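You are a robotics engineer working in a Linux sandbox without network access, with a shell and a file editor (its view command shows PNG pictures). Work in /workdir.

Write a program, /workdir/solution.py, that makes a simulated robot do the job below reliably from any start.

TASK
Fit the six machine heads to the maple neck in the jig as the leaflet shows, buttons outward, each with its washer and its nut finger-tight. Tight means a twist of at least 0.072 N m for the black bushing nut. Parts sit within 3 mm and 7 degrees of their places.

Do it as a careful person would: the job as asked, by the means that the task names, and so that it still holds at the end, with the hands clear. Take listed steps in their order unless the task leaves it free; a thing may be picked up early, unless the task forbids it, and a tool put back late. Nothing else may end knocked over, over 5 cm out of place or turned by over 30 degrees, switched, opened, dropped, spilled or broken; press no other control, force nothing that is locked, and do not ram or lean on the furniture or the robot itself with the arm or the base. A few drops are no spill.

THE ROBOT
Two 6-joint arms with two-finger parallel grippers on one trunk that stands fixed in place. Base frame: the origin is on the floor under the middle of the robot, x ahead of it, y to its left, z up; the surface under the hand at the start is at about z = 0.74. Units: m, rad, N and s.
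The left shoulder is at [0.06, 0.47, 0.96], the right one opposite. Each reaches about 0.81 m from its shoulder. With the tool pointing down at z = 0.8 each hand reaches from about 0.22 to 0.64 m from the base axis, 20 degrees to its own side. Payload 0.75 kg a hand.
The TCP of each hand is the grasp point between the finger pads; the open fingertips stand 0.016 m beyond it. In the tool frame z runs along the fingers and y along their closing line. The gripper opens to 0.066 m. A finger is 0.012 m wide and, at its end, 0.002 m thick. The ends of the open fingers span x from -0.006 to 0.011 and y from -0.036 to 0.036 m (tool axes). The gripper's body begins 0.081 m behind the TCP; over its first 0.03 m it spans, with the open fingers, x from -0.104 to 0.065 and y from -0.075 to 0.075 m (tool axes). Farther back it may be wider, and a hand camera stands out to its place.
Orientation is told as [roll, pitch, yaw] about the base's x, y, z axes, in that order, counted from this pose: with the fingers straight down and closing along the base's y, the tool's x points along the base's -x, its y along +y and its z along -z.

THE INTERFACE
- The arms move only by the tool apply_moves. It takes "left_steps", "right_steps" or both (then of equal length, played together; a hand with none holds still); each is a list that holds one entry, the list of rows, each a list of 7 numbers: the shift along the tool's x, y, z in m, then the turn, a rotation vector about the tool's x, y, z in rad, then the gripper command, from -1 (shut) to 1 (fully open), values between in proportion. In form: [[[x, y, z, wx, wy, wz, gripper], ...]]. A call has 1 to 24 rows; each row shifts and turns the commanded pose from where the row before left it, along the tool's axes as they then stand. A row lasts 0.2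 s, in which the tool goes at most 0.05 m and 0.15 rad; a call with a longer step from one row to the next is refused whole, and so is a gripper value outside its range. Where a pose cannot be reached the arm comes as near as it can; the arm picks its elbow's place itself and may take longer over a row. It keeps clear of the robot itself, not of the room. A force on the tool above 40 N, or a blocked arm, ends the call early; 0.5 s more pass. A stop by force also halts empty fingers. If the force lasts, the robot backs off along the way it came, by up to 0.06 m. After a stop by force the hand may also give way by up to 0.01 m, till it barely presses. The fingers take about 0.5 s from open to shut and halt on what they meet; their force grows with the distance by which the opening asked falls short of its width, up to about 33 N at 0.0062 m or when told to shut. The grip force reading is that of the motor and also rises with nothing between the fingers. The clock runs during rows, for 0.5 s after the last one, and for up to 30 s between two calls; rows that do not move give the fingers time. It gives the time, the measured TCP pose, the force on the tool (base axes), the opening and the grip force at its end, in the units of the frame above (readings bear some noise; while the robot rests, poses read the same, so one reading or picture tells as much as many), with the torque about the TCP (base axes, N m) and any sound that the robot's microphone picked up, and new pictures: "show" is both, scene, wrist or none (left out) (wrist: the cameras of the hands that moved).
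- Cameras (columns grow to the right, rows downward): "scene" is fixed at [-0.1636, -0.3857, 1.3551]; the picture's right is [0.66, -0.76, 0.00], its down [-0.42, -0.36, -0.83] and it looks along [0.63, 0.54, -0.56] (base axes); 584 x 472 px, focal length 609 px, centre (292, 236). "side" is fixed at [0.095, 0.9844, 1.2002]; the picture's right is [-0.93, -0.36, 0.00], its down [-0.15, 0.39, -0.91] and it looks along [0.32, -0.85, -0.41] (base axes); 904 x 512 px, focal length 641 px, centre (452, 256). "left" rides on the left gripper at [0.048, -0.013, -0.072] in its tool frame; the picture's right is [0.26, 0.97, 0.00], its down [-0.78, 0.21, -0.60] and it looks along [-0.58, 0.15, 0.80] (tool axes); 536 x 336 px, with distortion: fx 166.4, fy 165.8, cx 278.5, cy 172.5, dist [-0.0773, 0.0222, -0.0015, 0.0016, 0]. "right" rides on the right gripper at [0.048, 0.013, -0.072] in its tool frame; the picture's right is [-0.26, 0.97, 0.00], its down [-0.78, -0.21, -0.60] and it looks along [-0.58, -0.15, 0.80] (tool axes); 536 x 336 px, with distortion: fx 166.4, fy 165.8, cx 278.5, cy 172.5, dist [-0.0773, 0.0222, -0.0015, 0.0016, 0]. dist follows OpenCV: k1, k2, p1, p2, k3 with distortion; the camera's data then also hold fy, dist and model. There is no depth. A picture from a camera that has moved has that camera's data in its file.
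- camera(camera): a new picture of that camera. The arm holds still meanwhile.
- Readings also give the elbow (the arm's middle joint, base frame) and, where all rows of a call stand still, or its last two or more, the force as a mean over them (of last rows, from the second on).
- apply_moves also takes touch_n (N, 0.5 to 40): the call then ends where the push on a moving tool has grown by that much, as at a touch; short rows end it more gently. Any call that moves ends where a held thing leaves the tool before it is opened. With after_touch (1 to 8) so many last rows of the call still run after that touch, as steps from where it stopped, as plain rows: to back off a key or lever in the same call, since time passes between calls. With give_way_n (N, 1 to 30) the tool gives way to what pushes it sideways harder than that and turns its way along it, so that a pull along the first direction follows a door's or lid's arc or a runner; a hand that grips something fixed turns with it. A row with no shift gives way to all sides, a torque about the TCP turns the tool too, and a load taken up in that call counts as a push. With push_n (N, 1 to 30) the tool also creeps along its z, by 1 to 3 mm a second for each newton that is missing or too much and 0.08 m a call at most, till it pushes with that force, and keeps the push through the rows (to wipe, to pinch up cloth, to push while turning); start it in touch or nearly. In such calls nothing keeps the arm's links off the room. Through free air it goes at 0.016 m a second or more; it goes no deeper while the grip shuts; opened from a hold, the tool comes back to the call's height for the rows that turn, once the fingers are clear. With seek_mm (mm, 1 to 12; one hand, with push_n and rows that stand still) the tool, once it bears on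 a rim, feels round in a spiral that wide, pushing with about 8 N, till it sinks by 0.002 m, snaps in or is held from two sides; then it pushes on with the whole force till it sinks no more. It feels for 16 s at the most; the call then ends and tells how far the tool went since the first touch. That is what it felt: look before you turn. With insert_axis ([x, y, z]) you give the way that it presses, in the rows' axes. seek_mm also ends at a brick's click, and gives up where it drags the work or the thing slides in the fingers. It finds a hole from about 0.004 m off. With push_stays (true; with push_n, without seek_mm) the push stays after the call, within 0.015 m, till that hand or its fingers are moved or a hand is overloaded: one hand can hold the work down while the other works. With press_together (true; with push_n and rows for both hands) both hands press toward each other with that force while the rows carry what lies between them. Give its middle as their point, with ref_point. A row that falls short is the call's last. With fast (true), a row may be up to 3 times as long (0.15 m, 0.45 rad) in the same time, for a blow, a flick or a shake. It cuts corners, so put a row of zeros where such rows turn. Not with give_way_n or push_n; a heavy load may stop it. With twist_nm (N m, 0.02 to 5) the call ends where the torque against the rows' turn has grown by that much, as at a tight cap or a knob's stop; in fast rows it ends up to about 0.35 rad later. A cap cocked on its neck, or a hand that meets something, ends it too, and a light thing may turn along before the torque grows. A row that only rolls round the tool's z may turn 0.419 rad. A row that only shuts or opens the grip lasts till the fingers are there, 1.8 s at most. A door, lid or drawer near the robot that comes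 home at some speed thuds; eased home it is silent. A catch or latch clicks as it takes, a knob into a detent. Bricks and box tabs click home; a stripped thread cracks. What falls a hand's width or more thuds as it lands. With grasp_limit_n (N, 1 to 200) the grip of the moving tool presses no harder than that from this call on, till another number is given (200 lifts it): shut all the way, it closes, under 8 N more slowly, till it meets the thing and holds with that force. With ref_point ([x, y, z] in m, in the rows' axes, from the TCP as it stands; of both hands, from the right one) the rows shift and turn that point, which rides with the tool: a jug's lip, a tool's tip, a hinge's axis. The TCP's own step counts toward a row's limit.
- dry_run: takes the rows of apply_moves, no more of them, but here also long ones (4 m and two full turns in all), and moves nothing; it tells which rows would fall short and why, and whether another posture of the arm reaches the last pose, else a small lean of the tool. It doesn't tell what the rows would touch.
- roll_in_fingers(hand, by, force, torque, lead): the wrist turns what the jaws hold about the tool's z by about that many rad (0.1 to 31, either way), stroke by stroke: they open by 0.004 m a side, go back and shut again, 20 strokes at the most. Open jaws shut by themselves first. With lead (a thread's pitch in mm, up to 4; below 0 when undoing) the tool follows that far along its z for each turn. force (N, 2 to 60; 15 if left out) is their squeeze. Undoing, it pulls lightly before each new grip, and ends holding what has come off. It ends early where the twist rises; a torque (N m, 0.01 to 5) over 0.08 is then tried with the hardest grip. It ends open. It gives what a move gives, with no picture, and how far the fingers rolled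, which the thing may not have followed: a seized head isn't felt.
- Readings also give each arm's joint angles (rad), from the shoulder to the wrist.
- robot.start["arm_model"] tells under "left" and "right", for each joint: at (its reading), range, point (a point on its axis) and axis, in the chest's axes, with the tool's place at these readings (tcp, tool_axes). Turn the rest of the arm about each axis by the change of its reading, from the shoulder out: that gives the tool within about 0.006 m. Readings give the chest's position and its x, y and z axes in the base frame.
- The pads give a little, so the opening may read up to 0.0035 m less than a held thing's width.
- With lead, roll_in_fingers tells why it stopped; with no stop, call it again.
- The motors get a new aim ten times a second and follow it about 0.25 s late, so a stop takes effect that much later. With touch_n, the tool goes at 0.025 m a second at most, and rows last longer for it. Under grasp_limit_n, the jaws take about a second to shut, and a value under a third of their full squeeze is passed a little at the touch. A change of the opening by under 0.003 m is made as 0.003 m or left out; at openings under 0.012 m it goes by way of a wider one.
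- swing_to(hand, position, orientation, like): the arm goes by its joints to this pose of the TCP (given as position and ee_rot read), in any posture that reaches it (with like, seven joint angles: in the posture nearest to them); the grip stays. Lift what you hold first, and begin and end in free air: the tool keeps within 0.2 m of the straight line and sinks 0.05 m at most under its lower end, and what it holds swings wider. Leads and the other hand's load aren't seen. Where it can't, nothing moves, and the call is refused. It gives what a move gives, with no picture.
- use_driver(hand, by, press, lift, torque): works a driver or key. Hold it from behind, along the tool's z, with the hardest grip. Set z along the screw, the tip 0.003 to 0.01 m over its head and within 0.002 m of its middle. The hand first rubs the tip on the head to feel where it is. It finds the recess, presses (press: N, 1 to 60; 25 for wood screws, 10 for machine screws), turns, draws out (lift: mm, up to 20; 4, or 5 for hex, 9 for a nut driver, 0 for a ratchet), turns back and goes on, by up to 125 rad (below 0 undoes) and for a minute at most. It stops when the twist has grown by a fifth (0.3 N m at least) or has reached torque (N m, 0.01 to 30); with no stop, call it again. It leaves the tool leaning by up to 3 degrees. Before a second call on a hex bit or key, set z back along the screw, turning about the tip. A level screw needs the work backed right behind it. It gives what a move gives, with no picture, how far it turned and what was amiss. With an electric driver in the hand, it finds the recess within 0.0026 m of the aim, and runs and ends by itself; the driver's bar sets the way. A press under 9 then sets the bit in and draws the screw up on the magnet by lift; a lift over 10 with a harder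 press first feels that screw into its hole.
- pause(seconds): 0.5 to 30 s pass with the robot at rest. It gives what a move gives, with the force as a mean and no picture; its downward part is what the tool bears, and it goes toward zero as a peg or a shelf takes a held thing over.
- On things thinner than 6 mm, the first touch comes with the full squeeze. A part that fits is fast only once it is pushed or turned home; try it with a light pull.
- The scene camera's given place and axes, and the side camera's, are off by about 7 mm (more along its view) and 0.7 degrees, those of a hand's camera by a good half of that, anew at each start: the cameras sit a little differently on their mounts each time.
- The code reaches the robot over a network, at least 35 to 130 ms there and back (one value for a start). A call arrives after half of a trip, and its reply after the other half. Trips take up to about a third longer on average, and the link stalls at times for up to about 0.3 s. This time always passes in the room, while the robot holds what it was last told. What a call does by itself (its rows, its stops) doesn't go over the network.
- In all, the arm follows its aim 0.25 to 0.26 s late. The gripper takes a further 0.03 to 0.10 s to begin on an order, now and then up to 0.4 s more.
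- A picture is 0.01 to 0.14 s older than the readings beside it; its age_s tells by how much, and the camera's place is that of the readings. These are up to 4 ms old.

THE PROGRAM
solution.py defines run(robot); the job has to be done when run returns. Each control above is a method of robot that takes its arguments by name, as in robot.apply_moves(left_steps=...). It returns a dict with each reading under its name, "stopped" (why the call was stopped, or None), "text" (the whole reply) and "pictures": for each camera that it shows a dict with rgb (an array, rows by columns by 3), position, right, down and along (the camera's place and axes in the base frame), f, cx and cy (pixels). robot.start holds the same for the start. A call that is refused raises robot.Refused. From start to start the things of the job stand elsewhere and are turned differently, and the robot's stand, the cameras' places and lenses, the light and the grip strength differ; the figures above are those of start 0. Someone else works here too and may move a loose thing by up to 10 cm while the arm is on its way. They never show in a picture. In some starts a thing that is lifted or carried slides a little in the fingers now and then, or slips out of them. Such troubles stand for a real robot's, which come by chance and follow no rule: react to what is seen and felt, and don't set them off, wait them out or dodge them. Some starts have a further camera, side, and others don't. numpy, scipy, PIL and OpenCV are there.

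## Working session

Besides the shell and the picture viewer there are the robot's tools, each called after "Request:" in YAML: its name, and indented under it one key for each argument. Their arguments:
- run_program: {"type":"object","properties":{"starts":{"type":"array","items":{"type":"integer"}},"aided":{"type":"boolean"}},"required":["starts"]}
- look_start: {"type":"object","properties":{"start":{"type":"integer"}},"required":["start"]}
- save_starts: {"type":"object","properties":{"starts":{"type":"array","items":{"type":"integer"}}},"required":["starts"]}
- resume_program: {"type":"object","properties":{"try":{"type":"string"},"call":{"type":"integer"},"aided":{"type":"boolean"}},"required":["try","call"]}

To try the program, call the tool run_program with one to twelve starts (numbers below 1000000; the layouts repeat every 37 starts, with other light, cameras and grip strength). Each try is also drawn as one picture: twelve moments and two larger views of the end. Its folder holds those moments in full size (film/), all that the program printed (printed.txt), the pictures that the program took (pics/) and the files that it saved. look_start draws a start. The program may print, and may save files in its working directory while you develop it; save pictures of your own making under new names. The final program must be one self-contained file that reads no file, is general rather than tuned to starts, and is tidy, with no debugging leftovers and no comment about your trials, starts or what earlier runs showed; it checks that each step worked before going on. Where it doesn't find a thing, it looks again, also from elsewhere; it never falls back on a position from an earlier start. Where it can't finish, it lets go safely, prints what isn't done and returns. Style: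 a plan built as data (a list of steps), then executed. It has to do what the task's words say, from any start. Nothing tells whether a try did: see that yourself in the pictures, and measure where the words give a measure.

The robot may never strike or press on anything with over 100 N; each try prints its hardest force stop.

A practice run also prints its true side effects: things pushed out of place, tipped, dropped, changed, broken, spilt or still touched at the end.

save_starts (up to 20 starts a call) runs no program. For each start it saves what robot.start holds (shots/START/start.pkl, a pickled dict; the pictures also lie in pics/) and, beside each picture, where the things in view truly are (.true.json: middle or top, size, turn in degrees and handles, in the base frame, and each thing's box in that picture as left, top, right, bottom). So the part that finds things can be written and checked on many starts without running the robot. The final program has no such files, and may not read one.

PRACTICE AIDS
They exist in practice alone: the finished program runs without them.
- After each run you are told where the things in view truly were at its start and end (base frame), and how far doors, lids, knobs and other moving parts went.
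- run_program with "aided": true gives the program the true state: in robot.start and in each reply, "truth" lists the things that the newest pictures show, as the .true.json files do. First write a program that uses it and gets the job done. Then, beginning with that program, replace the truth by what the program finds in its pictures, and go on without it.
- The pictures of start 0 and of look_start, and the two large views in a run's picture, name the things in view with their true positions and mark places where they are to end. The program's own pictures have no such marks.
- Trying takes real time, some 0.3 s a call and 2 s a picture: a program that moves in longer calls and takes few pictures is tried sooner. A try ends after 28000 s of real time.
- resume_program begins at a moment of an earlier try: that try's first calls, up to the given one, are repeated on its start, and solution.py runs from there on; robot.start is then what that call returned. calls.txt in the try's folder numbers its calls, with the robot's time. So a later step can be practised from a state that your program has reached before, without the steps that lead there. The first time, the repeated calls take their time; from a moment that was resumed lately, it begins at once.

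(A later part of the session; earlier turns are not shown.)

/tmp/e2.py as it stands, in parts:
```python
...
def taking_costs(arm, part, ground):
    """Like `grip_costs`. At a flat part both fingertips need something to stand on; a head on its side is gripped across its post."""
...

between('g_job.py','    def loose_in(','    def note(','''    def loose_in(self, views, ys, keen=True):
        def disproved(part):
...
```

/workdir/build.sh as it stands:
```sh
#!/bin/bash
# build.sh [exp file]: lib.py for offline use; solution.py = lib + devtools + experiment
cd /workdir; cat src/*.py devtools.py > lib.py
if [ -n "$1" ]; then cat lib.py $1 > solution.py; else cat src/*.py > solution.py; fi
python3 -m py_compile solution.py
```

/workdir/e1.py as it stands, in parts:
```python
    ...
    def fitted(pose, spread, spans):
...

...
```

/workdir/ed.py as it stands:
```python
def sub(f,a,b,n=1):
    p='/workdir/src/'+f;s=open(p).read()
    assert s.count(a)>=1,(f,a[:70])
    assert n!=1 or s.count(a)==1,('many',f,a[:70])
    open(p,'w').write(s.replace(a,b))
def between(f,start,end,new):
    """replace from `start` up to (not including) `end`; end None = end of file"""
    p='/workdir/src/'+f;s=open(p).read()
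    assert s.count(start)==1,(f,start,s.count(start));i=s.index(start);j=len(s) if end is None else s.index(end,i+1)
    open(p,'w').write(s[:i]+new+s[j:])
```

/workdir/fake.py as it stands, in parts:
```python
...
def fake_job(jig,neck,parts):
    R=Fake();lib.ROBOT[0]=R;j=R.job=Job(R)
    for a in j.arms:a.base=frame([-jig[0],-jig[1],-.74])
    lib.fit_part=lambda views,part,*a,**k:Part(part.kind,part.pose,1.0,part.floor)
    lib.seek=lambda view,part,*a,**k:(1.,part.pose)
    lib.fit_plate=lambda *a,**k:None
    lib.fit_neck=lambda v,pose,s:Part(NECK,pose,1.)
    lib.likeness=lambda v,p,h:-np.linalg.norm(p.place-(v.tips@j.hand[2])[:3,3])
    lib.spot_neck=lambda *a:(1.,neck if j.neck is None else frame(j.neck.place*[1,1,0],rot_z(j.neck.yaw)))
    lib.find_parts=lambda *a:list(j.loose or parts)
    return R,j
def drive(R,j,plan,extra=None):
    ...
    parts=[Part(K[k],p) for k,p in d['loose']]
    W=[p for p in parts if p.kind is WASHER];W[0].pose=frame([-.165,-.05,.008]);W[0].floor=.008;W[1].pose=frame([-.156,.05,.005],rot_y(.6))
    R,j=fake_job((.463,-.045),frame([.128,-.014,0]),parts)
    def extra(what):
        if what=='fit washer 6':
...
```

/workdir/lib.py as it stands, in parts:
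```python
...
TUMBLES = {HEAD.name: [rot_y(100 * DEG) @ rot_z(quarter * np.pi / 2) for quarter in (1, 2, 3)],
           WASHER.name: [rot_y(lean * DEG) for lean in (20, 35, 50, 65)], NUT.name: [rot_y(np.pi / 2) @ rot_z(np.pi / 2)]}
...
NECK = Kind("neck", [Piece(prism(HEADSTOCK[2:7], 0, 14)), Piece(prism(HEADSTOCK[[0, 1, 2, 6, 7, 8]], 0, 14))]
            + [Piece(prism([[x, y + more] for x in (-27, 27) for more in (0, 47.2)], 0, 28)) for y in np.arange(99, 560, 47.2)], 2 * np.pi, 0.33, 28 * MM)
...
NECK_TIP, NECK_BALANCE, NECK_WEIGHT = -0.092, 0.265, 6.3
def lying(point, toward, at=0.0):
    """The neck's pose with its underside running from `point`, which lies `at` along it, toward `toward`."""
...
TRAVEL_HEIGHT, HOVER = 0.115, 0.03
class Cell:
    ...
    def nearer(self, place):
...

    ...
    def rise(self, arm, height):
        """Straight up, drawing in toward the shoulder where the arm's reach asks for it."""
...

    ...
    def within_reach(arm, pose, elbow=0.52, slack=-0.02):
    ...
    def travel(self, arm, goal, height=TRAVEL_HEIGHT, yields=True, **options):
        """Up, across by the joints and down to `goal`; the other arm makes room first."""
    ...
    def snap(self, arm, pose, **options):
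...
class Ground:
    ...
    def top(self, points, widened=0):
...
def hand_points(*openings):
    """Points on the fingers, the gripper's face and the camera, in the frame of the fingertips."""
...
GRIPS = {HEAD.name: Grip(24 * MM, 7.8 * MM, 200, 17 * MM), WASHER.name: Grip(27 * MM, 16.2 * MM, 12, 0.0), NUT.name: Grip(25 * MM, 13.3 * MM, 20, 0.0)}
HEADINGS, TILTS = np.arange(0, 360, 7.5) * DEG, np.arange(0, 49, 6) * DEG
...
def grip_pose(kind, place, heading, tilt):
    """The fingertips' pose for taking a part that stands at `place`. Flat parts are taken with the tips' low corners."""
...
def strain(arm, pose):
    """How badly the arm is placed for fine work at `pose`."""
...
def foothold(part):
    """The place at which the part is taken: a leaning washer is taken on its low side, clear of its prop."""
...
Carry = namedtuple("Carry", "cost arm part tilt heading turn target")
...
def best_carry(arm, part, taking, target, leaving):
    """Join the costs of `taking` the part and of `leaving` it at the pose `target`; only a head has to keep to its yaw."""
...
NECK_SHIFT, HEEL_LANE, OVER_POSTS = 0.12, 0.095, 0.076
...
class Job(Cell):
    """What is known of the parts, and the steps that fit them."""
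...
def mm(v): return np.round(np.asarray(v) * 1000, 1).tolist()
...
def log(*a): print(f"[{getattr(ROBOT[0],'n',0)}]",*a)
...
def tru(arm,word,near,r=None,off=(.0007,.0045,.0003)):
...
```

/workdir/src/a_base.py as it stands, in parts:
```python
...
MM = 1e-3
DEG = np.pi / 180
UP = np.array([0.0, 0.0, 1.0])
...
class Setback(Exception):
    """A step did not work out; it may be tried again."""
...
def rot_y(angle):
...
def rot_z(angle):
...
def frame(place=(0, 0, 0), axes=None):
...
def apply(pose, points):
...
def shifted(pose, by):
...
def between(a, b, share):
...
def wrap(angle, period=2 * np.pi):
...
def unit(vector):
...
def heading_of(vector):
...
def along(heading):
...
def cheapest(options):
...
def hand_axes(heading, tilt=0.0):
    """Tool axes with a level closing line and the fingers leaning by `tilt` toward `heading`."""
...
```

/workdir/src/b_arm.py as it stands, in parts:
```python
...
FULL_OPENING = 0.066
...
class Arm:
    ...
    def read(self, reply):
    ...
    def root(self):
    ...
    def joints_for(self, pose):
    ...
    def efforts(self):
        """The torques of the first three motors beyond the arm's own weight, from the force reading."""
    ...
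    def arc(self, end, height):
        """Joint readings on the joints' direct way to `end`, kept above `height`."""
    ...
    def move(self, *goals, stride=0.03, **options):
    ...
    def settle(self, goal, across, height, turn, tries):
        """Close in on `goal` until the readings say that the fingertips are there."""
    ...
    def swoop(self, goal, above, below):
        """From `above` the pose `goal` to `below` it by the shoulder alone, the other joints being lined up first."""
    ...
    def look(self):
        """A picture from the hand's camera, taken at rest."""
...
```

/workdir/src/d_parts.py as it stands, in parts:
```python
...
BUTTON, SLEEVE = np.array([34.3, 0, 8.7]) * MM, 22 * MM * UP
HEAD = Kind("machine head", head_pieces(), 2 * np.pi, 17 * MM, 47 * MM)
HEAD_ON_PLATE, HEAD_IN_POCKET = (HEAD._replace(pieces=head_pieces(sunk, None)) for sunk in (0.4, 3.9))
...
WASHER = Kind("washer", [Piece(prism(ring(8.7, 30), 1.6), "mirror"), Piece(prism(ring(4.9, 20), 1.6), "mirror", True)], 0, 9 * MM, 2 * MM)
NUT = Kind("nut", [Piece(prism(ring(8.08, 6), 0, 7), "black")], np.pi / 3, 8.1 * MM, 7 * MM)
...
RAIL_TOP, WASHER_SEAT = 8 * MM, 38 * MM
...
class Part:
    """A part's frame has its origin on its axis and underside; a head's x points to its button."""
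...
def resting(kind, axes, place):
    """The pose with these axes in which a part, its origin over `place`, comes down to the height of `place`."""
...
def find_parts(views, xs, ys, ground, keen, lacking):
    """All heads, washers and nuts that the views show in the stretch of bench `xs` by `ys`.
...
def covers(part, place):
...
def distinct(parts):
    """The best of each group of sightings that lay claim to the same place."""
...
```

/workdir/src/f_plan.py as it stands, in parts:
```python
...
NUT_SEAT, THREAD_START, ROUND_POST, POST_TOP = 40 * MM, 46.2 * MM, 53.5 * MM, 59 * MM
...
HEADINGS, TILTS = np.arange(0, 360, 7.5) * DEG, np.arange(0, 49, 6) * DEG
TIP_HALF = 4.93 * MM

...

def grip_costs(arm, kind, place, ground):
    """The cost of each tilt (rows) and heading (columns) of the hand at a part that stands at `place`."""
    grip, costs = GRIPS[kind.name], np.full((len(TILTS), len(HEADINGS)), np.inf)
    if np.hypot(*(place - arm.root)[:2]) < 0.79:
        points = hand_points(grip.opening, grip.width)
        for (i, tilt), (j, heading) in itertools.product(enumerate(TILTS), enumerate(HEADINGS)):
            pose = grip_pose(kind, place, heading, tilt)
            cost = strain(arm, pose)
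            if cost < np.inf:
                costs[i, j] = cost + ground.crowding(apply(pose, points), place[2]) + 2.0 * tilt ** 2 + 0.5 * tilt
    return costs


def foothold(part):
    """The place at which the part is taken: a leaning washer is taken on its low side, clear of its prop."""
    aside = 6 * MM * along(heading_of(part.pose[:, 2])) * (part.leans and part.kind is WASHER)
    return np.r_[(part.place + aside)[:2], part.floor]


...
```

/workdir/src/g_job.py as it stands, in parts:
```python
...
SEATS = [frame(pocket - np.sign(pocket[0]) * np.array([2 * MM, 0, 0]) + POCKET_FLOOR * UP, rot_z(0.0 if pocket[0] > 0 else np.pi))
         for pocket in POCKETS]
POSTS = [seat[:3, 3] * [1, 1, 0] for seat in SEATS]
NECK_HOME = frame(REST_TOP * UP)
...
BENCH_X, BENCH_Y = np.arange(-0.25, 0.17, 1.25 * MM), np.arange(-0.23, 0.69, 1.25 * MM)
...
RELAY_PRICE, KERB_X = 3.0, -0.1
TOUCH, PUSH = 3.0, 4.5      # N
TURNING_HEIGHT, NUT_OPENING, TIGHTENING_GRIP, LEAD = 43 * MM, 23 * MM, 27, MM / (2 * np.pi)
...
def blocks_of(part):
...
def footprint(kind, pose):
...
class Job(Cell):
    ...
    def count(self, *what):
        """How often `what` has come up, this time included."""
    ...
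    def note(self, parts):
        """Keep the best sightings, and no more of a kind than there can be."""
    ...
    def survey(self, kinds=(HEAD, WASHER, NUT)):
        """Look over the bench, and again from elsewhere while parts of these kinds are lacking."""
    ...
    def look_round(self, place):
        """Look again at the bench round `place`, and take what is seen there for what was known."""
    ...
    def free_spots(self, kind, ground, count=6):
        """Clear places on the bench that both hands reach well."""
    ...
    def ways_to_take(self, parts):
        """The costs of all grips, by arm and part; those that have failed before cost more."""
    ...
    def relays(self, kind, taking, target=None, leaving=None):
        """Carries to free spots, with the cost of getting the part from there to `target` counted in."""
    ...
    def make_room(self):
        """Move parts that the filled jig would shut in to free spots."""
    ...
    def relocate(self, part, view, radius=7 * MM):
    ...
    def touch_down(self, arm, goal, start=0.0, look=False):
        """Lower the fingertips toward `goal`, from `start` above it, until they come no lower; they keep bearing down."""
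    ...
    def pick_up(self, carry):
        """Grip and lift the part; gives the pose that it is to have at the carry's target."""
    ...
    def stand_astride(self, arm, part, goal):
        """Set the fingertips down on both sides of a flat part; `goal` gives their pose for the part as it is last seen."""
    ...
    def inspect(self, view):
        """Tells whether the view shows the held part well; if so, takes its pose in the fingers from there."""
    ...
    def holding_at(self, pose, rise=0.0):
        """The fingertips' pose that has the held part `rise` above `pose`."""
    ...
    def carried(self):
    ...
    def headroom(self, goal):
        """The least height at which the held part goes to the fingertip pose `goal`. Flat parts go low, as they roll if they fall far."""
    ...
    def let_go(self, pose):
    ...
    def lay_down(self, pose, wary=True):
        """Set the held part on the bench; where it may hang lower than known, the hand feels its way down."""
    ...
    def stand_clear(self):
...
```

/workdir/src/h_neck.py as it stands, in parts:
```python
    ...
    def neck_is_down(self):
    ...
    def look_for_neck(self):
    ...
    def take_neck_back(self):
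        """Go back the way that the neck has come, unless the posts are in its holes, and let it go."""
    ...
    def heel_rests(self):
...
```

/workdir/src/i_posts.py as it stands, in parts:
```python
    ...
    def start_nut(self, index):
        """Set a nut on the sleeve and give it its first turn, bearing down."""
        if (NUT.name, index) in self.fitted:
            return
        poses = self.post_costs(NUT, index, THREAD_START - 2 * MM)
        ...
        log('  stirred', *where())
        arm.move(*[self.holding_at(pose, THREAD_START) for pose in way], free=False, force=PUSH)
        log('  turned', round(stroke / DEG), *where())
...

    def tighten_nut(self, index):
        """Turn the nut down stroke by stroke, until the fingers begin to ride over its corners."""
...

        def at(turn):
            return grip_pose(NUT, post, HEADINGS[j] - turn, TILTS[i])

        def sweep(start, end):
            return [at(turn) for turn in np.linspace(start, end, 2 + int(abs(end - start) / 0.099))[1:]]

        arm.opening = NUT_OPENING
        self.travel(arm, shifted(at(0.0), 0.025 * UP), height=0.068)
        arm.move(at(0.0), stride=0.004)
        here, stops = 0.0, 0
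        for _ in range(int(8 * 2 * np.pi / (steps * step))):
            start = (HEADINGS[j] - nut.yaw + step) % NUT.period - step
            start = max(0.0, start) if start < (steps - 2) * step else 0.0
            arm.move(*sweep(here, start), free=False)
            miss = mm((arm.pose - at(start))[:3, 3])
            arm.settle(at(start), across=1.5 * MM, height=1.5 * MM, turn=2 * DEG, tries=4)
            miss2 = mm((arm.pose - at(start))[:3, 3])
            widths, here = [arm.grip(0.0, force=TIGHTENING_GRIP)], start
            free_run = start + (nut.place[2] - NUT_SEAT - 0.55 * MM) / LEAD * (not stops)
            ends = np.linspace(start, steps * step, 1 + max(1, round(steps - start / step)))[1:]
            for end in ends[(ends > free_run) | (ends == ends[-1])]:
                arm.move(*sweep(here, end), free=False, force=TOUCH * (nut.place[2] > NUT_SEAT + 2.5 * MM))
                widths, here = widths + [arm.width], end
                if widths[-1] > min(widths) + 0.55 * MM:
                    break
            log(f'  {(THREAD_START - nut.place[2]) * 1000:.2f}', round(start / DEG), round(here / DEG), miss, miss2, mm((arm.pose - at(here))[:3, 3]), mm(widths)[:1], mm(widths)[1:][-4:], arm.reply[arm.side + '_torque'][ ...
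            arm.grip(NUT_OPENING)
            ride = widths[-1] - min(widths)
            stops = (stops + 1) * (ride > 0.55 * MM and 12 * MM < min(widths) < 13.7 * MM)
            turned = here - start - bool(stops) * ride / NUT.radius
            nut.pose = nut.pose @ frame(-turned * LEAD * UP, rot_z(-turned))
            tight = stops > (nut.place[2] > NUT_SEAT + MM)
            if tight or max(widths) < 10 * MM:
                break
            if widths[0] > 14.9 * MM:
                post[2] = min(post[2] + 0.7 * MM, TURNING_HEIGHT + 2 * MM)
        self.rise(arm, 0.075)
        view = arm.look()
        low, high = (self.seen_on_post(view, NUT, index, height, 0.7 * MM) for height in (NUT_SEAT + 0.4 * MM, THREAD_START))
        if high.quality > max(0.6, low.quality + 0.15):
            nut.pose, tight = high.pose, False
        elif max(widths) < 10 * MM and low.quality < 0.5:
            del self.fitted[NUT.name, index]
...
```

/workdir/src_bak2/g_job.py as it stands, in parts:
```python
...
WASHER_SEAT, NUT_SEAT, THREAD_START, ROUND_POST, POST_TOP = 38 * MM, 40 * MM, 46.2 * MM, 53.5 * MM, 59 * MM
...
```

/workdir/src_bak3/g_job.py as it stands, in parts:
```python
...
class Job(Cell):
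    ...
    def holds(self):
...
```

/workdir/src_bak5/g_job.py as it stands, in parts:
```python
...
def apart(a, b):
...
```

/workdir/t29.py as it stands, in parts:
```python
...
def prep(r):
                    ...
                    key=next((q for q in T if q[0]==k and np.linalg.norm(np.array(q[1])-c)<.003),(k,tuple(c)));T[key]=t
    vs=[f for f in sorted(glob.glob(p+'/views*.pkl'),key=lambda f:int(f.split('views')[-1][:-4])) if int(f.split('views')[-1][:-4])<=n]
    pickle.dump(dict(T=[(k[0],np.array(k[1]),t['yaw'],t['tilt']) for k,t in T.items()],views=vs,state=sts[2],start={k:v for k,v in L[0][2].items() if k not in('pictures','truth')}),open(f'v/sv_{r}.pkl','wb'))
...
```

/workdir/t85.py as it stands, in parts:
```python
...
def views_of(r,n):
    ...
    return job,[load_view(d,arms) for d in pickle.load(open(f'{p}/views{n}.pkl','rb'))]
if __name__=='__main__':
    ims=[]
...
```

```bash
cd /workdir && python3 - <<'EOF'
s=open('/tmp/e2.py').read()
i=s.index("between('g_job.py','    def loose_in(")
s=s[:i]+r'''
sub('d_parts.py','HINT_HEIGHTS = {','KINDS = HEAD, WASHER, NUT\nHINT_HEIGHTS = {')
between('g_job.py','    def lacking(','    def note(',"""    def lacking(self, kind, loose=None):
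        return len(POSTS) - sum(part.kind is kind for part in [*(self.loose if loose is None else loose), *self.fitted.values()])

    def loose_in(self, views, ys, keen=True):
        def new(part):
            disproved = part.quality < 0.92 and sum(apart(part.place, place) < 0.012 for place, _ in self.misses) > 1
            return not disproved and all(apart(part.place, done.place) > 0.011 for done in self.fitted.values())

        def lacking(upright):
            return [kind for kind in KINDS if self.lacking(kind, distinct([*filter(new, upright), *self.loose])) > 0]

        return list(filter(new, find_parts(views, BENCH_X, ys, self.ground(*self.loose, *self.fitted.values()), keen, lacking)))

""")
sub('g_job.py','kinds=(HEAD, WASHER, NUT)','kinds=KINDS')
sub('g_job.py',"""        seen = self.loose_in(views, BENCH_Y[np.abs(BENCH_Y - place[1]) < 0.2])
        self.note(seen + [part for part in self.loose if apart(part.place, place) > 0.05 and not any(covers(other, part.place) for other in seen)])
""","""        self.loose = [part for part in self.loose if apart(part.place, place) > 0.05]
        seen = self.loose_in(views, BENCH_Y[np.abs(BENCH_Y - place[1]) < 0.2])
        self.note(seen + [part for part in self.loose if not any(covers(other, part.place) for other in seen)])
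""")
sub('g_job.py',"""        if not any(part.kind is kind for part in self.loose) and self.count("search", len(self.fitted)) <= 3:
            self.survey([kind])
        parts = [part for part in self.loose if part.kind is kind]
""","""        if not any(part.kind is kind for part in self.loose) and self.count("search", len(self.fitted)) <= 3:
            self.survey([kind])
        for _ in range(3):
            tumbler = next((part for part in self.loose if part.kind is kind and part.leans), None)
            if tumbler and self.count("tumbled", kind.name, len(self.fitted)) <= 6:
                self.stand_up(tumbler) if kind is HEAD else self.draw_out(tumbler)
        parts = [part for part in self.loose if part.kind is kind and not part.leans]
""")
sub('g_job.py',"""        options += [best_carry(arm, part, costs, target, leaving[arm]) for (arm, part), costs in taking.items()
                    if not part.leans and not (kind is HEAD and part.floor > 0)]
""","""        options += [best_carry(arm, part, costs, target, leaving[arm]) for (arm, part), costs in taking.items() if kind is not HEAD or not part.floor]
""")
sub('g_job.py',"""        if carry.cost == np.inf:
            self.loose = [part for part in self.loose if part.kind is not kind]
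""","""        if carry.cost == np.inf:
            if parts and kind is not HEAD:
                self.draw_out(parts[0])
            else:
                self.loose = [part for part in self.loose if part.kind is not kind]
""")
between('g_job.py','    def make_room(','    def relocate(',"""    def make_room(self):
        \"\"\"Move parts that the filled jig would shut in to free spots.\"\"\"
        def shut_in(part):
            heads, neck = [Part(HEAD, seat) for seat in SEATS], Part(NECK, NECK_HOME)
            later = self.ground(part, more=heads) if part.kind is HEAD else self.ground(part, self.neck, more=heads + [neck])
            return part.leans or min(taking_costs(arm, part, later).min() for arm in self.arms) > 2.0

        while part := next((part for part in self.loose if part.place[0] > KERB_X and part not in self.left_alone and shut_in(part)), None):
            carry = None if part.leans else cheapest(self.relays(part.kind, self.ways_to_take([part])))
            if carry and carry.cost < np.inf:
                self.lay_down(self.pick_up(carry))
            elif part.kind is not HEAD and self.count("draw") <= 6:
                self.draw_out(part)
            else:
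                self.left_alone.append(part)

    def drag(self, start, way, ground):
        \"\"\"Hook a corner of the shut fingertips in at `start` and draw it along the level `way`.\"\"\"
        arm, pose = best_hook(self.arms, ground, start, way)
        arm.opening = 0.0
        self.travel(arm, shifted(pose, HOVER * UP))
        arm.move(shifted(pose, 0.016 * UP), stride=0.005)
        arm.swoop(shifted(pose, 5 * MM * UP), 8 * MM, MM)
        self.touch_down(arm, pose, arm.pose[2, 3] - pose[2, 3])
        arm.move(shifted(pose, way), stride=0.003, free=False, force=TOUCH)
        log('  dragged', mm(arm.pose[:3, 3] - pose[:3, 3] - way), np.round(arm.efforts(), 1))
        self.rise(arm, 0.075)

    def draw_out(self, part):
        \"\"\"Drag a washer or nut by its hole to where it lies flat and can be gripped.\"\"\"
        def cost(way):
            track = np.vstack([footprint(part.kind, part.pose) + share * way for share in (0.3, 0.6, 1.0)])
            there = Part(part.kind, frame((part.place + way) * [1, 1, 0] + part.floor * UP), floor=part.floor)
            gripping = min(20.0, *(taking_costs(arm, there, ground).min() for arm in self.arms))
            uphill = part.leans * (1 - along(part.yaw) @ unit(way))
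            return gripping + 20 * np.linalg.norm(way) + 10 * uphill + 50 * np.mean(ground.top(track) > part.floor + MM)

        ground = self.ground(part)
        way = min((reach * along(heading) for reach in (0.02, 0.032) for heading in HEADINGS[::4]), key=cost)
        self.drag(apply(part.pose, part.kind.height / 2 * UP), way, ground)
        self.look_round(part.place + way)

    def stand_up(self, part):
        \"\"\"Take a machine head that lies on its side and put it down upright, or so that the next grip can.\"\"\"
        cost, arm, costs = cheapest((costs.min(), arm, costs) for (arm, _), costs in self.ways_to_take([part]).items())
        if cost == np.inf:
            self.drag(apply(part.pose, SLEEVE), 0.04 * unit(self.free_spots(HEAD, self.ground())[0] - part.place * [1, 1, 0]), self.ground(part))
            self.look_round(part.place)
        else:
            i, j = np.unravel_index(costs.argmin(), costs.shape)
            self.pick_up(Carry(cost, arm, part, TILTS[i], HEADINGS[j], 0.0, part.place))
            self.put_aside()

""")
sub('g_job.py',"        self.doubts = 0             # above","        self.left_alone = []        # parts that could not be moved out of the way\n        self.doubts = 0             # above")
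sub('g_job.py',"model = HEAD_ON_PLATE if part.kind is HEAD and part.floor > 0 else part.kind","model = HEAD_ON_PLATE if part.kind is HEAD and part.floor > RAIL_TOP else part.kind")
between('g_job.py',"        if not part.leans and kind is not HEAD:\n            part.pose","        arm.opening = grip.opening\n        self.relocate","""        flat = kind is not HEAD or part.leans

        def goal():
            turn = wrap(part.yaw - carry.heading, np.pi if part.leans else kind.period) if part.leans or kind is NUT else (kind is HEAD) * wrap(part.yaw - yaw)
            return grip_pose(kind, foothold(part), carry.heading + turn, carry.tilt)

""")
sub('g_job.py',"""        if kind is HEAD:
            arm.move(goal(), stride=0.002, free=False)
        else:
            self.stand_astride(arm, part, goal)
""","""        if flat:
            self.stand_astride(arm, part, goal)
        else:
            arm.move(goal(), stride=0.002, free=False)
""")
sub('g_job.py',"        if kind is HEAD and part.floor == 0:\n","        if not flat and not part.floor:\n")
between('g_job.py','    def check_grip(','    def inspect(',"""    def holds(self):
        arm, part, _ = self.hand
        return arm.width > GRIPS[part.kind.name].width - 3.6 * MM

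    def check_grip(self):
        if not self.holds():
            raise Setback(f"the {self.hand[1].kind.name} slipped out of the fingers")

""")
between('g_job.py','    def headroom(','    def let_go(',"""    def headroom(self, goal):
        \"\"\"The least height at which the held part goes to the fingertip pose `goal`; it would roll or topple if it fell far.\"\"\"
        (arm, part, held), ground = self.hand, self.ground()
        points = np.vstack([hand_points(0.02), *blocks_of(Part(part.kind, held))])
        for height in GRIPS[part.kind.name].lowest + np.array([0.03, 0.048, 0.076]):
            way = arm.arc(arm.joints_for(self.within_reach(arm, shifted(goal, (height - goal[2, 3]) * UP))), height)
            way = np.linspace([arm.q, *way[:-1]], way, 4).reshape(-1, 6)
            poses = [shifted(pose, (max(height, pose[2, 3]) - 0.014 - pose[2, 3]) * UP) for pose in map(arm.pose_at, way)]
            if not any(ground.crowding(apply(pose, points)) for pose in poses):
                return height
        return TRAVEL_HEIGHT

    def bring(self, pose):
        \"\"\"Carry the held part to `pose`, keeping low as far as the jig's side; gives a view of it there.\"\"\"
        arm, goal = self.hand[0], self.holding_at(pose)
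        if self.carried()[0, 3] < KERB_X + 0.03 < pose[0, 3]:
            kerb = frame([KERB_X, *goal[1:3, 3]], goal[:3, :3])
            kerb[2, 3] = self.headroom(kerb)
            self.travel(arm, kerb, height=kerb[2, 3])
            self.check_grip()
        view = self.snap(arm, goal, height=self.headroom(goal))
        self.check_grip()
        return view

""")
sub('i_posts.py',"""        if self.carried()[0, 3] < -0.06:
            kerb = self.holding_at(shifted(pose, [KERB_X - pose[0, 3], 0, 0.03]))
            self.travel(arm, kerb, height=self.headroom(kerb))
""","")
between('g_job.py','        if wary and self.carried()','    def stand_clear(',"""        rise = (self.carried() - pose)[2, 3]
        if wary and rise > 4 * MM:
            self.taken_spots.append(pose[:3, 3])
            raise Setback(f"the {part.kind.name} does not come down on the bench")
        self.loose.append(self.let_go(frame(self.carried()[:3, 3] * [1, 1, 0], rot_z(heading_of(self.carried()[:, 0])))))
        self.rise(arm, 0.075)
        if not sure or rise > 2.5 * MM or pose[2, 2] < np.cos(5 * DEG):
            self.look_round(pose[:3, 3])

    def put_aside(self):
        \"\"\"Lay the held part on a free spot: as upright as the hand can tip it, or else on its side with its top toward an arm.\"\"\"
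        def cost(pose):
            hand, outward = self.holding_at(pose), unit(pose[:3, 3] - self.nearer(pose[:3, 3]).root)
            crowding = ground.crowding(footprint(part.kind, pose)) + ground.crowding(apply(hand, hand_points(grip.opening, grip.width)))
            return strain(arm, hand) + min(crowding, 20) + 4 * Part(part.kind, pose).leans * pose[:3, 2] @ outward

        (arm, part, held), ground = self.hand, self.ground()
        grip = GRIPS[part.kind.name]
        axes = max((hand_axes(0.0, tilt) @ held[:3, :3] for tilt in np.arange(-36, 49) * DEG), key=lambda axes: axes[2, 2])
        if part.leans and axes[2, 2] < np.cos(27 * DEG):
            axes = part.pose[:3, :3]
        poses = [resting(part.kind, rot_z(yaw) @ axes, spot) for spot in self.free_spots(part.kind, ground) for yaw in HEADINGS]
        self.lay_down(min(poses, key=cost), wary=False)

    def recover(self):
        \"\"\"After a setback: put down what is held, let go of anything else, and look for what has fallen.\"\"\"
        if self.trail:
            self.take_neck_back()
        if self.hand and self.holds():
            self.put_aside()
        for arm in self.arms:
            if not arm.opening:
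                arm.grip(np.clip(arm.width + 0.012, NUT_OPENING, FULL_OPENING))
        if self.hand:
            (arm, part, _), self.hand = self.hand, None
            place = arm.pose[:3, 3]
            log('LOST', part.kind.name, mm(place), tru(arm, part.kind.name, place))
            self.doubts += part.kind is HEAD
            for index, post in enumerate(POSTS):
                if part.kind is not HEAD and apart(place, post) < 8 * MM:
                    self.fitted.setdefault((part.kind.name, index), Part(part.kind, frame(post + THREAD_START * UP)))
            self.look_round(place)

""")
sub('g_job.py','(2, 4, 6, 8, 16, 24)','(5, 6, 8, 16, 24)')
sub('h_neck.py',"""    def rest_heel(self):
        if not self.neck_is_down() and not self.heel_rests():
""","""    def draw_heel_in(self):
        \"\"\"Where the heel lies too far out to be gripped, hook its far edge and draw it nearer.\"\"\"
        for _ in range(3):
            heel = apply(self.neck.pose, [0, 0.5, 0]) * [1, 1, 0]
            if heel[0] - self.arms[0].root[0] > 0.655:
                self.drag(heel + [0.04, 0, 0.016], np.array([HEEL_LANE - 0.008 - heel[0], 0, 0]), self.ground(self.neck))
                self.look_for_neck()

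    def rest_heel(self):
        if not self.neck_is_down() and not self.heel_rests():
            self.draw_heel_in()
""")
'''
open('/tmp/e2.py','w').write(s)
EOF
python3 /tmp/e2.py && grep -n "tilt_index" src/*.py && grep -n "dx\|0.674" t8[2-9].py | head -5; cat t70.py
```

```text
src/f_plan.py:154:    log('hook', round(price, 1), choice[0].side, round(hand_heading(choice[1]) / DEG), tilt_index(choice[1]) * 6, mm(start), mm(way))
src/g_job.py:27:def tilt_index(pose):
src/i_posts.py:89:        stroke = START_STEPS[strokes[arm][:, tilt_index(hand), np.abs(wrap(HEADINGS - hand_heading(hand))).argmin()].argmin()] * HEADINGS[1]
"""fake run from the surveyed state of a real run; prints costs"""
import fake,lib,glob,re,io,contextlib
from fake import *
for r in sys.argv[1:]:
    p='runs/'+r.replace('s','_start');states=sorted(glob.glob(p+'/state*.pkl'),key=lambda f:int(re.findall(r'state(\d+)',f)[0]))
    d=next(d for d in map(lambda f:pickle.load(open(f,'rb')),states) if d['loose']);K={k.name:k for k in(HEAD,WASHER,NUT)}
    parts=[Part(K[k],q,1.0,*f) for k,q,*f in d['loose']];base=d['cal'][0][1]
    R,j=fake_job(-base[:2,3],d['neck'],parts)
    S2=read_log(p)[0][2] if 0 else None
    out=io.StringIO()
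    with contextlib.redirect_stdout(out):
        try:drive(R,j,PLAN[2:])
        except Exception:traceback.print_exc(file=sys.stdout)
    T=out.getvalue();open('/tmp/f_'+r+'.txt','w').write(T)
    print(r,mm(-base[:2,3]),len(parts))
    print('  carry',' '.join(f"{k[:1] if k!='machine head' else 'h'}{c}{s[0]}{t}" for k,c,s,t in re.findall(r'carry (machine head|head|washer|nut) ([\d.inf]+) (\w+) (\d+)',T)))
    print('  hold',re.findall(r'hold (.*)',T));print('  strokes',re.findall(r'strokes (.*)',T));print('  turned',re.findall(r'turned (\d+)',T))
    for l in T.splitlines():
        if re.match(r'[a-zA-Z].*: |UNDONE|== end|Trace|\w+Error',l):print('  ',l[:200])
```

```bash
cd /workdir && cat > /tmp/e3.py <<'EOF'
from ed import *
between('g_job.py','    def make_room(','    def drag(','''    def make_room(self):
        """Move parts that the filled jig would shut in to free spots."""
        def shut_in(part):
            heads, neck = [Part(HEAD, seat) for seat in SEATS], Part(NECK, NECK_HOME)
            later = self.ground(part, more=heads) if part.kind is HEAD else self.ground(part, self.neck, more=heads + [neck])
            return part.leans or min(taking_costs(arm, part, later).min() for arm in self.arms) > 2.0

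        tried = []
        for _ in range(12):
            part = next((part for part in self.loose if part.place[0] > KERB_X + 0.01 and part not in tried and shut_in(part)), None)
            if part is None:
                return
            tried.append(part)
            taking = self.ways_to_take([part])
            if part.leans or part.kind is not HEAD and min(costs.min() for costs in taking.values()) > 5.0:
                self.ease(part)
            elif (carry := cheapest(self.relays(part.kind, taking))).cost < np.inf:
                self.lay_down(self.pick_up(carry))

''')
between('g_job.py','    def draw_out(','    def relocate(','''    def draw_out(self, part):
        """Drag a washer or nut by its hole, or a head by its sleeve, to where it can be gripped."""
        def cost(way):
            track = np.vstack([footprint(part.kind, part.pose) + share * way for share in (0.3, 0.6, 1.0)])
            there = Part(part.kind, shifted(part.pose if part.kind is HEAD else frame(part.place), way), floor=part.floor)
            gripping = min(20.0, *(taking_costs(arm, there, ground).min() for arm in self.arms))
            askew = abs(along(part.yaw) @ unit(way)) if part.kind is HEAD else 1 - along(part.yaw) @ unit(way)
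            return gripping + 20 * np.linalg.norm(way) + 10 * part.leans * askew + 50 * np.mean(ground.top(track) > part.floor + MM)

        ground = self.ground(part)
        way = min((reach * along(heading) for reach in (0.02, 0.032) for heading in HEADINGS[::4]), key=cost)
        hook = apply(part.pose, 17 * MM * UP) - 8 * MM * unit(way) if part.kind is HEAD else apply(part.pose, part.kind.height / 2 * UP)
        self.drag(hook, way, ground)
        self.look_round(part.place + way)

    def ease(self, part):
        """Bring a part that has tumbled, or is hard to get at, into a better position."""
        cost, arm, costs = cheapest((costs.min(), arm, costs) for (arm, _), costs in self.ways_to_take([part]).items())
        if part.kind is HEAD and cost < np.inf:
            i, j = np.unravel_index(costs.argmin(), costs.shape)
            self.pick_up(Carry(cost, arm, part, TILTS[i], HEADINGS[j], 0.0, part.place))
            self.put_aside()
        else:
            self.draw_out(part)

''')
between('g_job.py','''        for _ in range(3):
            tumbler =''','        parts = [part for part in self.loose if part.kind is kind and not','''        while (tumbled_ones := [part for part in self.loose if part.kind is kind and part.leans]) and self.count("ease", len(self.fitted)) <= 6:
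            self.ease(tumbled_ones[0])
''')
sub('g_job.py','''            if parts and kind is not HEAD:
                self.draw_out(parts[0])
''','''            if parts:
                self.ease(parts[0])
''')
sub('g_job.py',"        self.left_alone = []        # parts that could not be moved out of the way\n","")
sub('f_plan.py','''    if part.leans:
        return np.r_[apply(part.pose, SLEEVE)''','''    if part.leans and part.kind is HEAD:
        return np.r_[apply(part.pose, SLEEVE)''')

# ---- nuts
between('i_posts.py',"        arm.move(*[self.holding_at(pose, THREAD_START) for pose in way]","    def tighten_nut",'''        self.check_grip()
        turn = [self.holding_at(pose, THREAD_START) for pose in way]
        self.fitted[NUT.name, index], self.hand = Part(NUT, shifted(way[-1], (THREAD_START - stroke * LEAD) * UP)), None
        arm.move(*turn, free=False, force=PUSH)
        log('  turned', round(stroke / DEG), mm((arm.pose - turn[-1])[:3, 3]), np.round(arm.efforts(), 1), mm(arm.width), tru(arm, 'nut', turn[-1][:3, 3]))
        arm.grip(NUT_OPENING)

''')
between('i_posts.py',"        def at(turn):","        self.rise(arm, 0.075)\n        view = arm.look()",'''        def at(turn):
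            height = NUT_SEAT + 2 * MM + max(0.0, nut.place[2] - NUT_SEAT) / 4
            return grip_pose(NUT, POSTS[index] + height * UP, HEADINGS[j] - turn, TILTS[i])

        def sweep(start, end):
            return [at(turn) for turn in np.linspace(start, end, 2 + int(abs(end - start) / 0.099))[1:]]

        arm.opening = NUT_OPENING
        self.travel(arm, shifted(at(0.0), 0.025 * UP), height=0.068)
        arm.move(at(0.0), stride=0.004)
        here, stops, blanks = 0.0, 0, 0
        for _ in range(int(9 * 2 * np.pi / max(steps * step, NUT.period))):
            start = (HEADINGS[j] - nut.yaw + step) % NUT.period - step
            start = max(0.0, start) if start < (steps - 2) * step else 0.0
            arm.move(*sweep(here, start), free=False)
            miss = mm((arm.pose - at(start))[:3, 3])
            arm.settle(at(start), across=1.5 * MM, height=1.8 * MM, turn=2 * DEG, tries=6)
            miss2 = mm((arm.pose - at(start))[:3, 3])
            widths, here = [arm.grip(0.0, force=TIGHTENING_GRIP)], start
            blanks = (blanks + 1) * (widths[0] < 10 * MM)
            free_run = start + (nut.place[2] - NUT_SEAT - 0.55 * MM) / LEAD * (not stops)
            ends = np.linspace(start, steps * step, 1 + max(1, round(steps - start / step)))[1:]
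            for end in ends[(ends > free_run) | (ends == ends[-1])] if not blanks else ():
                arm.move(*sweep(here, end), free=False, force=TOUCH if nut.place[2] > NUT_SEAT + 2.5 * MM else TOUCH / 2)
                widths, here = widths + [arm.width], end
                if widths[-1] > min(widths) + 0.55 * MM:
                    break
            log(f'  {(THREAD_START - nut.place[2]) * 1000:.2f}', round(start / DEG), round(here / DEG), miss, miss2, mm((arm.pose - at(here))[:3, 3]), mm(widths)[:1], mm(widths)[1:][-4:], arm.reply[arm.side + '_torque'][2], tru(arm, 'nut', post))
            arm.grip(NUT_OPENING)
            ride, on_flats = widths[-1] - min(widths), 12 * MM < min(widths) < 13.7 * MM
            stops = (stops + 1) * (on_flats and ride > 0.55 * MM)
            if on_flats:
                turned = here - start - wrap(HEADINGS[j] - start - nut.yaw, NUT.period) - bool(stops) * ride / NUT.radius
                nut.pose = nut.pose @ frame(-turned * LEAD * UP, rot_z(-turned))
            elif not blanks:
                nut.pose = nut.pose @ frame(axes=rot_z(-3 * step))
            tight = stops > (nut.place[2] > NUT_SEAT + MM)
            if tight or blanks > 2:
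                break
''')
sub('i_posts.py',"elif max(widths) < 10 * MM and low.quality < 0.5:","elif blanks and low.quality < 0.5:")
EOF
python3 /tmp/e3.py && ./build.sh && python3 fake.py > /tmp/f.txt; grep -v "^\[" /tmp/f.txt | tail -50; grep "hook\|dragged" /tmp/f.txt | head
```

```text
== find the parts 0 0 0 1
== make room round the jig 12 50 9 1
== keep the neck off the plate 26 81 11 3
== seat machine head 1 26 81 11 3
== seat machine head 2 47 128 16 4
== seat machine head 3 69 171 21 5
== seat machine head 4 92 223 26 6
== seat machine head 5 135 312 34 8
== seat machine head 6 158 364 39 8
== refine the calibration 183 422 44 8
== lay the heel on its rest 183 422 44 8
== lower the neck over the posts 203 467 47 9
== align the neck 234 512 58 9
== fit washer 1 241 534 61 9
== fit washer 2 288 618 69 14
== fit washer 3 307 646 73 14
== fit washer 4 331 680 79 15
== fit washer 5 349 706 83 15
== fit washer 6 379 781 97 15
== start nut 1 418 842 104 17
== tighten nut 1 439 883 107 18
== start nut 2 617 1184 108 18
== tighten nut 2 648 1233 113 19
== start nut 3 751 1479 114 20
== tighten nut 3 775 1524 117 21
== start nut 4 939 1818 118 21
== tighten nut 4 963 1862 121 22
== start nut 5 1137 2166 122 23
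== tighten nut 5 1161 2212 125 23
== start nut 6 1339 2519 126 24
start nut 6: no nut is found within reach
== recover 1357 2555 128 27
== start nut 6 1357 2555 128 27
== tighten nut 6 1377 2596 131 27
UNDONE []
== end 1485 2852 132
[12] hook 2.6 right 82 24 [62.6, 3.9, 3.1] [10.0, -17.3, 0.0]
[20]   dragged [0.1, -0.1, 0.0] [-0.6 -0.   0. ]
[241] hook 0.1 left -173 24 [-155.4, 50.0, 5.8] [20.0, 0.0, 0.0]
[250]   dragged [0.2, 0.2, 0.1] [ 0.1 -0.5 -0.3]
[1339] hook 10.8 right 45 24 [62.6, 3.9, 3.1] [27.7, 16.0, 0.0]
[1351]   dragged [-2.0, -2.2, -4.9] [-0.6 -0.   0. ]
```

```bash
cd /workdir && python3 - <<'EOF'
s=open('fake.py').read()
s=s.replace("    lib.find_parts=lambda *a:list(j.loose or parts)\n","""    j.before=[];lib.find_parts=lambda *a:list(j.before or j.loose or parts)
    def look_round(place):
        j.before=list(j.loose)
        for p in j.before:
            if p.kind is HEAD and not p.leans:p.pose=frame(p.place*[1,1,0],rot_z(p.yaw))
        Job.look_round(j,place);j.before=[]
    def drag(start,way,ground):
        Job.drag(j,start,way,ground)
        p=min(j.loose,key=lambda p:apart(p.place,start))
        if apart(p.place,start)<.03:p.pose=shifted(p.pose if p.kind is HEAD else frame(p.place*[1,1,0]),way)
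        else:
            tip=apply(j.neck.pose,[0,NECK_TIP,0]);j.neck.pose=lying(tip,apply(j.neck.pose,[0,.5,0])+way,NECK_TIP)
    def let_go(pose):
        true=j.carried();part=Job.let_go(j,pose)
        if true[2,2]<.7:part.pose=true
        return part
    j.look_round,j.drag,j.let_go=look_round,drag,let_go
""")
s=s.replace("W[1].pose=frame([-.156,.05,.005],rot_y(.6))","W[1].pose=frame([-.156,.05,.005],rot_y(.6))\n    H=[p for p in parts if p.kind is HEAD]\n    for k in range(3):H[k].pose=resting(HEAD,rot_z(2.1*k)@TUMBLES[HEAD.name][k],H[k].place)")
open('fake.py','w').write(s)
EOF
python3 fake.py > /tmp/f.txt; grep -v "^\[" /tmp/f.txt | head -20; grep "hook\|carry machine" /tmp/f.txt | head -30
```

```text
== find the parts 0 0 0 1
== make room round the jig 12 50 9 1
== keep the neck off the plate 24 71 11 4
== seat machine head 1 24 71 11 4
== seat machine head 2 216 433 56 6
== seat machine head 3 378 716 95 9
== seat machine head 4 476 916 117 10
== seat machine head 5 501 979 122 11
== seat machine head 6 525 1030 127 11
== refine the calibration 551 1090 132 12
== lay the heel on its rest 551 1090 132 12
== lower the neck over the posts 571 1135 135 12
== align the neck 602 1180 146 12
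== fit washer 1 609 1202 149 12
== fit washer 2 651 1281 155 17
== fit washer 3 675 1313 161 18
== fit washer 4 699 1347 167 19
== fit washer 5 717 1373 171 19
== fit washer 6 735 1399 175 20
== start nut 1 771 1455 182 21
[12] hook 2.6 right 82 24 [62.6, 3.9, 3.1] [10.0, -17.3, 0.0]
[24] carry machine head 8.6 left 0 0 0 [-128.9, 472.9, 11.3] [-128.9, 472.9, 11.3]
[50] carry machine head 8.0 right 0 60 0 [-117.4, 34.1, 11.8] [-117.4, 34.1, 11.8]
[79] carry machine head 8.0 right 0 60 0 [-115.6, 25.8, 12.4] [-115.6, 25.8, 12.4]
[108] carry machine head 8.0 right 0 60 0 [-115.4, 25.6, 12.0] [-115.4, 25.6, 12.0]
[137] carry machine head 8.0 right 0 60 0 [-115.3, 25.5, 11.5] [-115.3, 25.5, 11.5]
[166] carry machine head 8.0 right 0 60 0 [-115.3, 25.4, 11.0] [-115.3, 25.4, 11.0]
[195] carry machine head 1.0 left 18 237 78 [-94.4, 240.9, 0.0] [22.0, 42.0, 12.0]
[216] carry machine head 8.0 right 0 60 0 [-115.3, 25.4, 10.7] [-115.3, 25.4, 10.7]
[246] carry machine head 4.1 right 42 52 0 [-116.3, 26.0, 10.6] [-116.3, 26.0, 10.6]
[275] carry machine head 8.3 left 0 300 0 [-133.3, 589.3, 12.8] [-133.3, 589.3, 12.8]
[297] carry machine head 8.0 left 0 315 0 [-102.1, 227.2, 11.5] [-102.1, 227.2, 11.5]
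[316] carry machine head 8.0 left 0 315 0 [-102.1, 227.2, 11.3] [-102.1, 227.2, 11.3]
[335] carry machine head 8.0 left 0 315 0 [-102.0, 227.2, 11.2] [-102.0, 227.2, 11.2]
[354] carry machine head 0.4 right 6 195 -144 [-131.1, -106.5, 0.0] [-22.0, 42.0, 12.0]
[378] carry machine head 8.0 left 0 315 0 [-101.9, 227.3, 11.0] [-101.9, 227.3, 11.0]
[404] carry machine head 3.9 right 42 52 0 [-117.3, 34.5, 11.1] [-117.3, 34.5, 11.1]
[432] carry machine head 2.5 left 42 60 0 [-112.4, 524.2, 13.4] [-112.4, 524.2, 13.4]
[454] carry machine head 0.3 right 6 82 -66 [-131.0, -106.4, 0.0] [22.0, 0.0, 12.0]
[476] carry machine head 1.6 right 18 0 139 [-77.0, 98.5, 0.0] [22.0, -42.0, 12.0]
[501] carry machine head 1.0 left 18 165 135 [-101.6, 181.7, 0.0] [-22.0, 0.0, 12.0]
[525] carry machine head 3.1 left 30 120 158 [-153.9, 338.9, 0.0] [-22.0, -42.0, 12.0]
[609] hook 0.1 left -173 24 [-155.4, 50.0, 5.8] [20.0, 0.0, 0.0]
[1697] hook 2.8 right 82 24 [72.6, -13.4, 3.5] [27.7, -16.0, 0.0]
```

```bash
cd /workdir && cat > /tmp/e4.py <<'EOF'
from ed import *
between('f_plan.py','def grip_costs(','def foothold(','''def grip_cost(arm, kind, pose, ground, floor=0.0):
    cost, grip = strain(arm, pose), GRIPS[kind.name]
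    return cost if cost == np.inf else cost + ground.crowding(apply(pose, hand_points(grip.opening, grip.width)), floor)


def grip_costs(arm, kind, place, ground):
    """The cost of each tilt (rows) and heading (columns) of the hand at a part that stands at `place`."""
    if apart(place, arm.root) > 0.79:
        return np.full((len(TILTS), len(HEADINGS)), np.inf)
    return np.array([[grip_cost(arm, kind, grip_pose(kind, place, heading, tilt), ground, max(0.0, place[2])) + 2.0 * tilt ** 2 + 0.5 * tilt
                      for heading in HEADINGS] for tilt in TILTS])


''')
sub('f_plan.py',"(TILTS[:, None] > 40 * DEG)","(TILTS[:, None] >= RIGHTING_TILT)")
sub('f_plan.py',"8.0 * ~rights","12.0 * ~rights")
sub('f_plan.py',"TIP_HALF = 4.93 * MM","TIP_HALF, RIGHTING_TILT = 4.93 * MM, TILTS[-2]")
between('g_job.py','    def put_aside(','    def recover(','''    def put_aside(self):
        """Lay the held part on a free spot: about upright where the hand can tip it so far, or else so that the next grip can."""
        def cost(laid):
            total = min(grip_cost(arm, kind, self.holding_at(laid.pose), ground), 30 + strain(arm, self.holding_at(laid.pose)))
            total += min(ground.crowding(footprint(kind, laid.pose)), 20)
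            if laid.leans and kind is HEAD:
                onward = grip_pose(kind, foothold(laid), laid.yaw + np.pi, RIGHTING_TILT)
                return total + 15 + min(10, *(grip_cost(each, kind, onward, ground) for each in self.arms))
            return total + 8 * np.arccos(min(1.0, laid.pose[2, 2]))

        (arm, part, held), ground, kind = self.hand, self.ground(), self.hand[1].kind
        attitudes = [axes for tilt in np.arange(-36, 49, 6) * DEG if (axes := hand_axes(0.0, tilt) @ held[:3, :3])[2, 2] > np.cos(26 * DEG)]
        options = itertools.product(self.free_spots(kind, ground), HEADINGS[::2], [*attitudes, part.pose[:3, :3]])
        self.lay_down(min((Part(kind, resting(kind, rot_z(yaw) @ axes, spot)) for spot, yaw, axes in options), key=cost).pose, wary=False)

''')
EOF
python3 /tmp/e4.py && ./build.sh && python3 fake.py > /tmp/f.txt; grep -v "^\[" /tmp/f.txt | head -12; grep "hook\|carry machine" /tmp/f.txt | head -30
```

```text
== find the parts 0 0 0 1
== make room round the jig 12 50 9 1
== keep the neck off the plate 24 71 11 4
== seat machine head 1 24 71 11 4
== seat machine head 2 163 352 43 6
== seat machine head 3 188 407 48 7
== seat machine head 4 210 456 53 8
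== seat machine head 5 254 547 61 10
== seat machine head 6 277 596 66 10
== refine the calibration 302 653 71 11
== lay the heel on its rest 302 653 71 11
== lower the neck over the posts 322 698 74 11
[12] hook 2.6 right 82 24 [62.6, 3.9, 3.1] [10.0, -17.3, 0.0]
[24] carry machine head 12.6 left 0 0 0 [-128.9, 472.9, 11.3] [-128.9, 472.9, 11.3]
[50] carry machine head 1.8 right 42 90 0 [-117.6, 34.1, 11.9] [-117.6, 34.1, 11.9]
[78] carry machine head 12.3 left 0 300 0 [-133.3, 589.3, 12.8] [-133.3, 589.3, 12.8]
[99] carry machine head 1.8 left 42 240 0 [-132.0, 271.6, 11.8] [-132.0, 271.6, 11.8]
[120] carry machine head 2.5 left 42 60 0 [-112.4, 524.2, 13.4] [-112.4, 524.2, 13.4]
[141] carry machine head 0.9 right 18 0 46 [-101.2, -106.5, 0.0] [22.0, 42.0, 12.0]
[163] carry machine head 0.5 right 12 90 -41 [-77.0, 98.5, 0.0] [-22.0, 42.0, 12.0]
[188] carry machine head 1.8 left 24 215 78 [-94.4, 240.9, 0.0] [22.0, 0.0, 12.0]
[210] carry machine head 3.0 left 0 308 -7 [-153.9, 338.9, 0.0] [-115.0, 75.0, 0.0]
[230] carry machine head 0.0 right 0 60 -15 [-117.9, 79.3, -0.0] [22.0, -42.0, 12.0]
[254] carry machine head 1.0 left 18 76 -136 [-130.7, 300.6, 0.0] [-22.0, 0.0, 12.0]
[277] carry machine head 2.8 left 24 203 105 [-100.9, 390.4, 0.0] [-22.0, -42.0, 12.0]
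[360] hook 0.1 left -173 24 [-155.4, 50.0, 5.8] [20.0, 0.0, 0.0]
[1451] hook 2.8 right 82 24 [72.6, -13.4, 3.5] [27.7, -16.0, 0.0]
```

```bash
cd /workdir && nproc && cat > t87.py <<'EOF'
"""tumbled search on saved surveys"""
import lib
from t85 import *
import re
from multiprocessing import Pool
def one(a):
    r,n=a
    job,views=views_of(r,n);out=[];T=lib.tumbled
    def tumbled(v,k,p):
        part=T(v,k,p);out.append(part);return part
    lib.tumbled=tumbled;t=time.process_time()
    ground=job.ground(*job.loose,*job.fitted.values())
    parts=find_parts(views,BENCH_X,BENCH_Y,ground,keen,lambda up:KINDS)
    lib.tumbled=T
    return f"{r} {n} v{len(views)} t{time.process_time()-t:.0f} tried {len(out)} "+str([(p.kind.name[-4:],np.round(p.place*1000).astype(int).tolist(),round(float(p.quality),2),round(np.degrees(np.arccos(p.pose[2,2]))),'*'*(p in parts)) for p in sorted(out,key=lambda p:-p.quality)[:4] if p.quality>.62])
keen=sys.argv[1]=='1'
if __name__=='__main__':
    jobs=[(a.split(':')[0],int(a.split(':')[1])) for a in sys.argv[2:] if ':' in a]
    for a in sys.argv[2:]:
        if ':' not in a:
            for p in sorted(glob.glob(f'runs/{a}_start*')):
                ns=sorted(int(re.findall(r'views(\d+)',f)[0]) for f in glob.glob(p+'/views*.pkl'))
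                if ns:jobs.append((p[5:].replace('_start','s'),ns[0]))
    with Pool(4) as P:
        for s in P.imap(one,jobs):print(s)
EOF
export OMP_NUM_THREADS=1; python3 t87.py 1 028s31:281 028s11:331 028
```

```text
2
028s31 281 v10 t54 tried 80 [('head', [-119, 415, 12], 0.84, 101, '*'), ('nut', [30, -9, 24], 0.66, 116, '')]
028s11 331 v10 t51 tried 91 [('head', [-161, 302, 12], 0.89, 103, '*'), ('nut', [108, -195, 7], 0.8, 102, '*'), ('nut', [-7, -194, 7], 0.74, 106, ''), ('nut', [85, -187, 6], 0.72, 76, '')]
028s11 40 v25 t51 tried 95 [('nut', [-57, 176, 6], 0.72, 104, '')]
028s17 39 v25 t66 tried 127 [('nut', [-208, 87, 7], 0.71, 81, ''), ('nut', [-135, 492, 7], 0.63, 85, '')]
028s22 39 v25 t45 tried 64 [('nut', [48, 81, 7], 0.67, 97, ''), ('sher', [133, 111, 9], 0.62, 78, '')]
028s23 36 v25 t59 tried 122 []
028s25 39 v25 t49 tried 92 [('nut', [-30, 506, 16], 0.66, 67, '')]
028s27 39 v25 t53 tried 98 [('nut', [-44, -67, 8], 0.66, 98, ''), ('nut', [-54, -70, 23], 0.64, 81, '')]
028s3 38 v25 t54 tried 132 []
028s31 39 v25 t39 tried 66 [('sher', [153, -14, 3], 0.7, 20, '')]
028s36 39 v25 t46 tried 86 []
028s6 39 v25 t43 tried 59 [('sher', [-165, 184, 6], 0.96, 40, '*')]
028s7 38 v25 t42 tried 101 []
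028s9 41 v25 t40 tried 70 []
```

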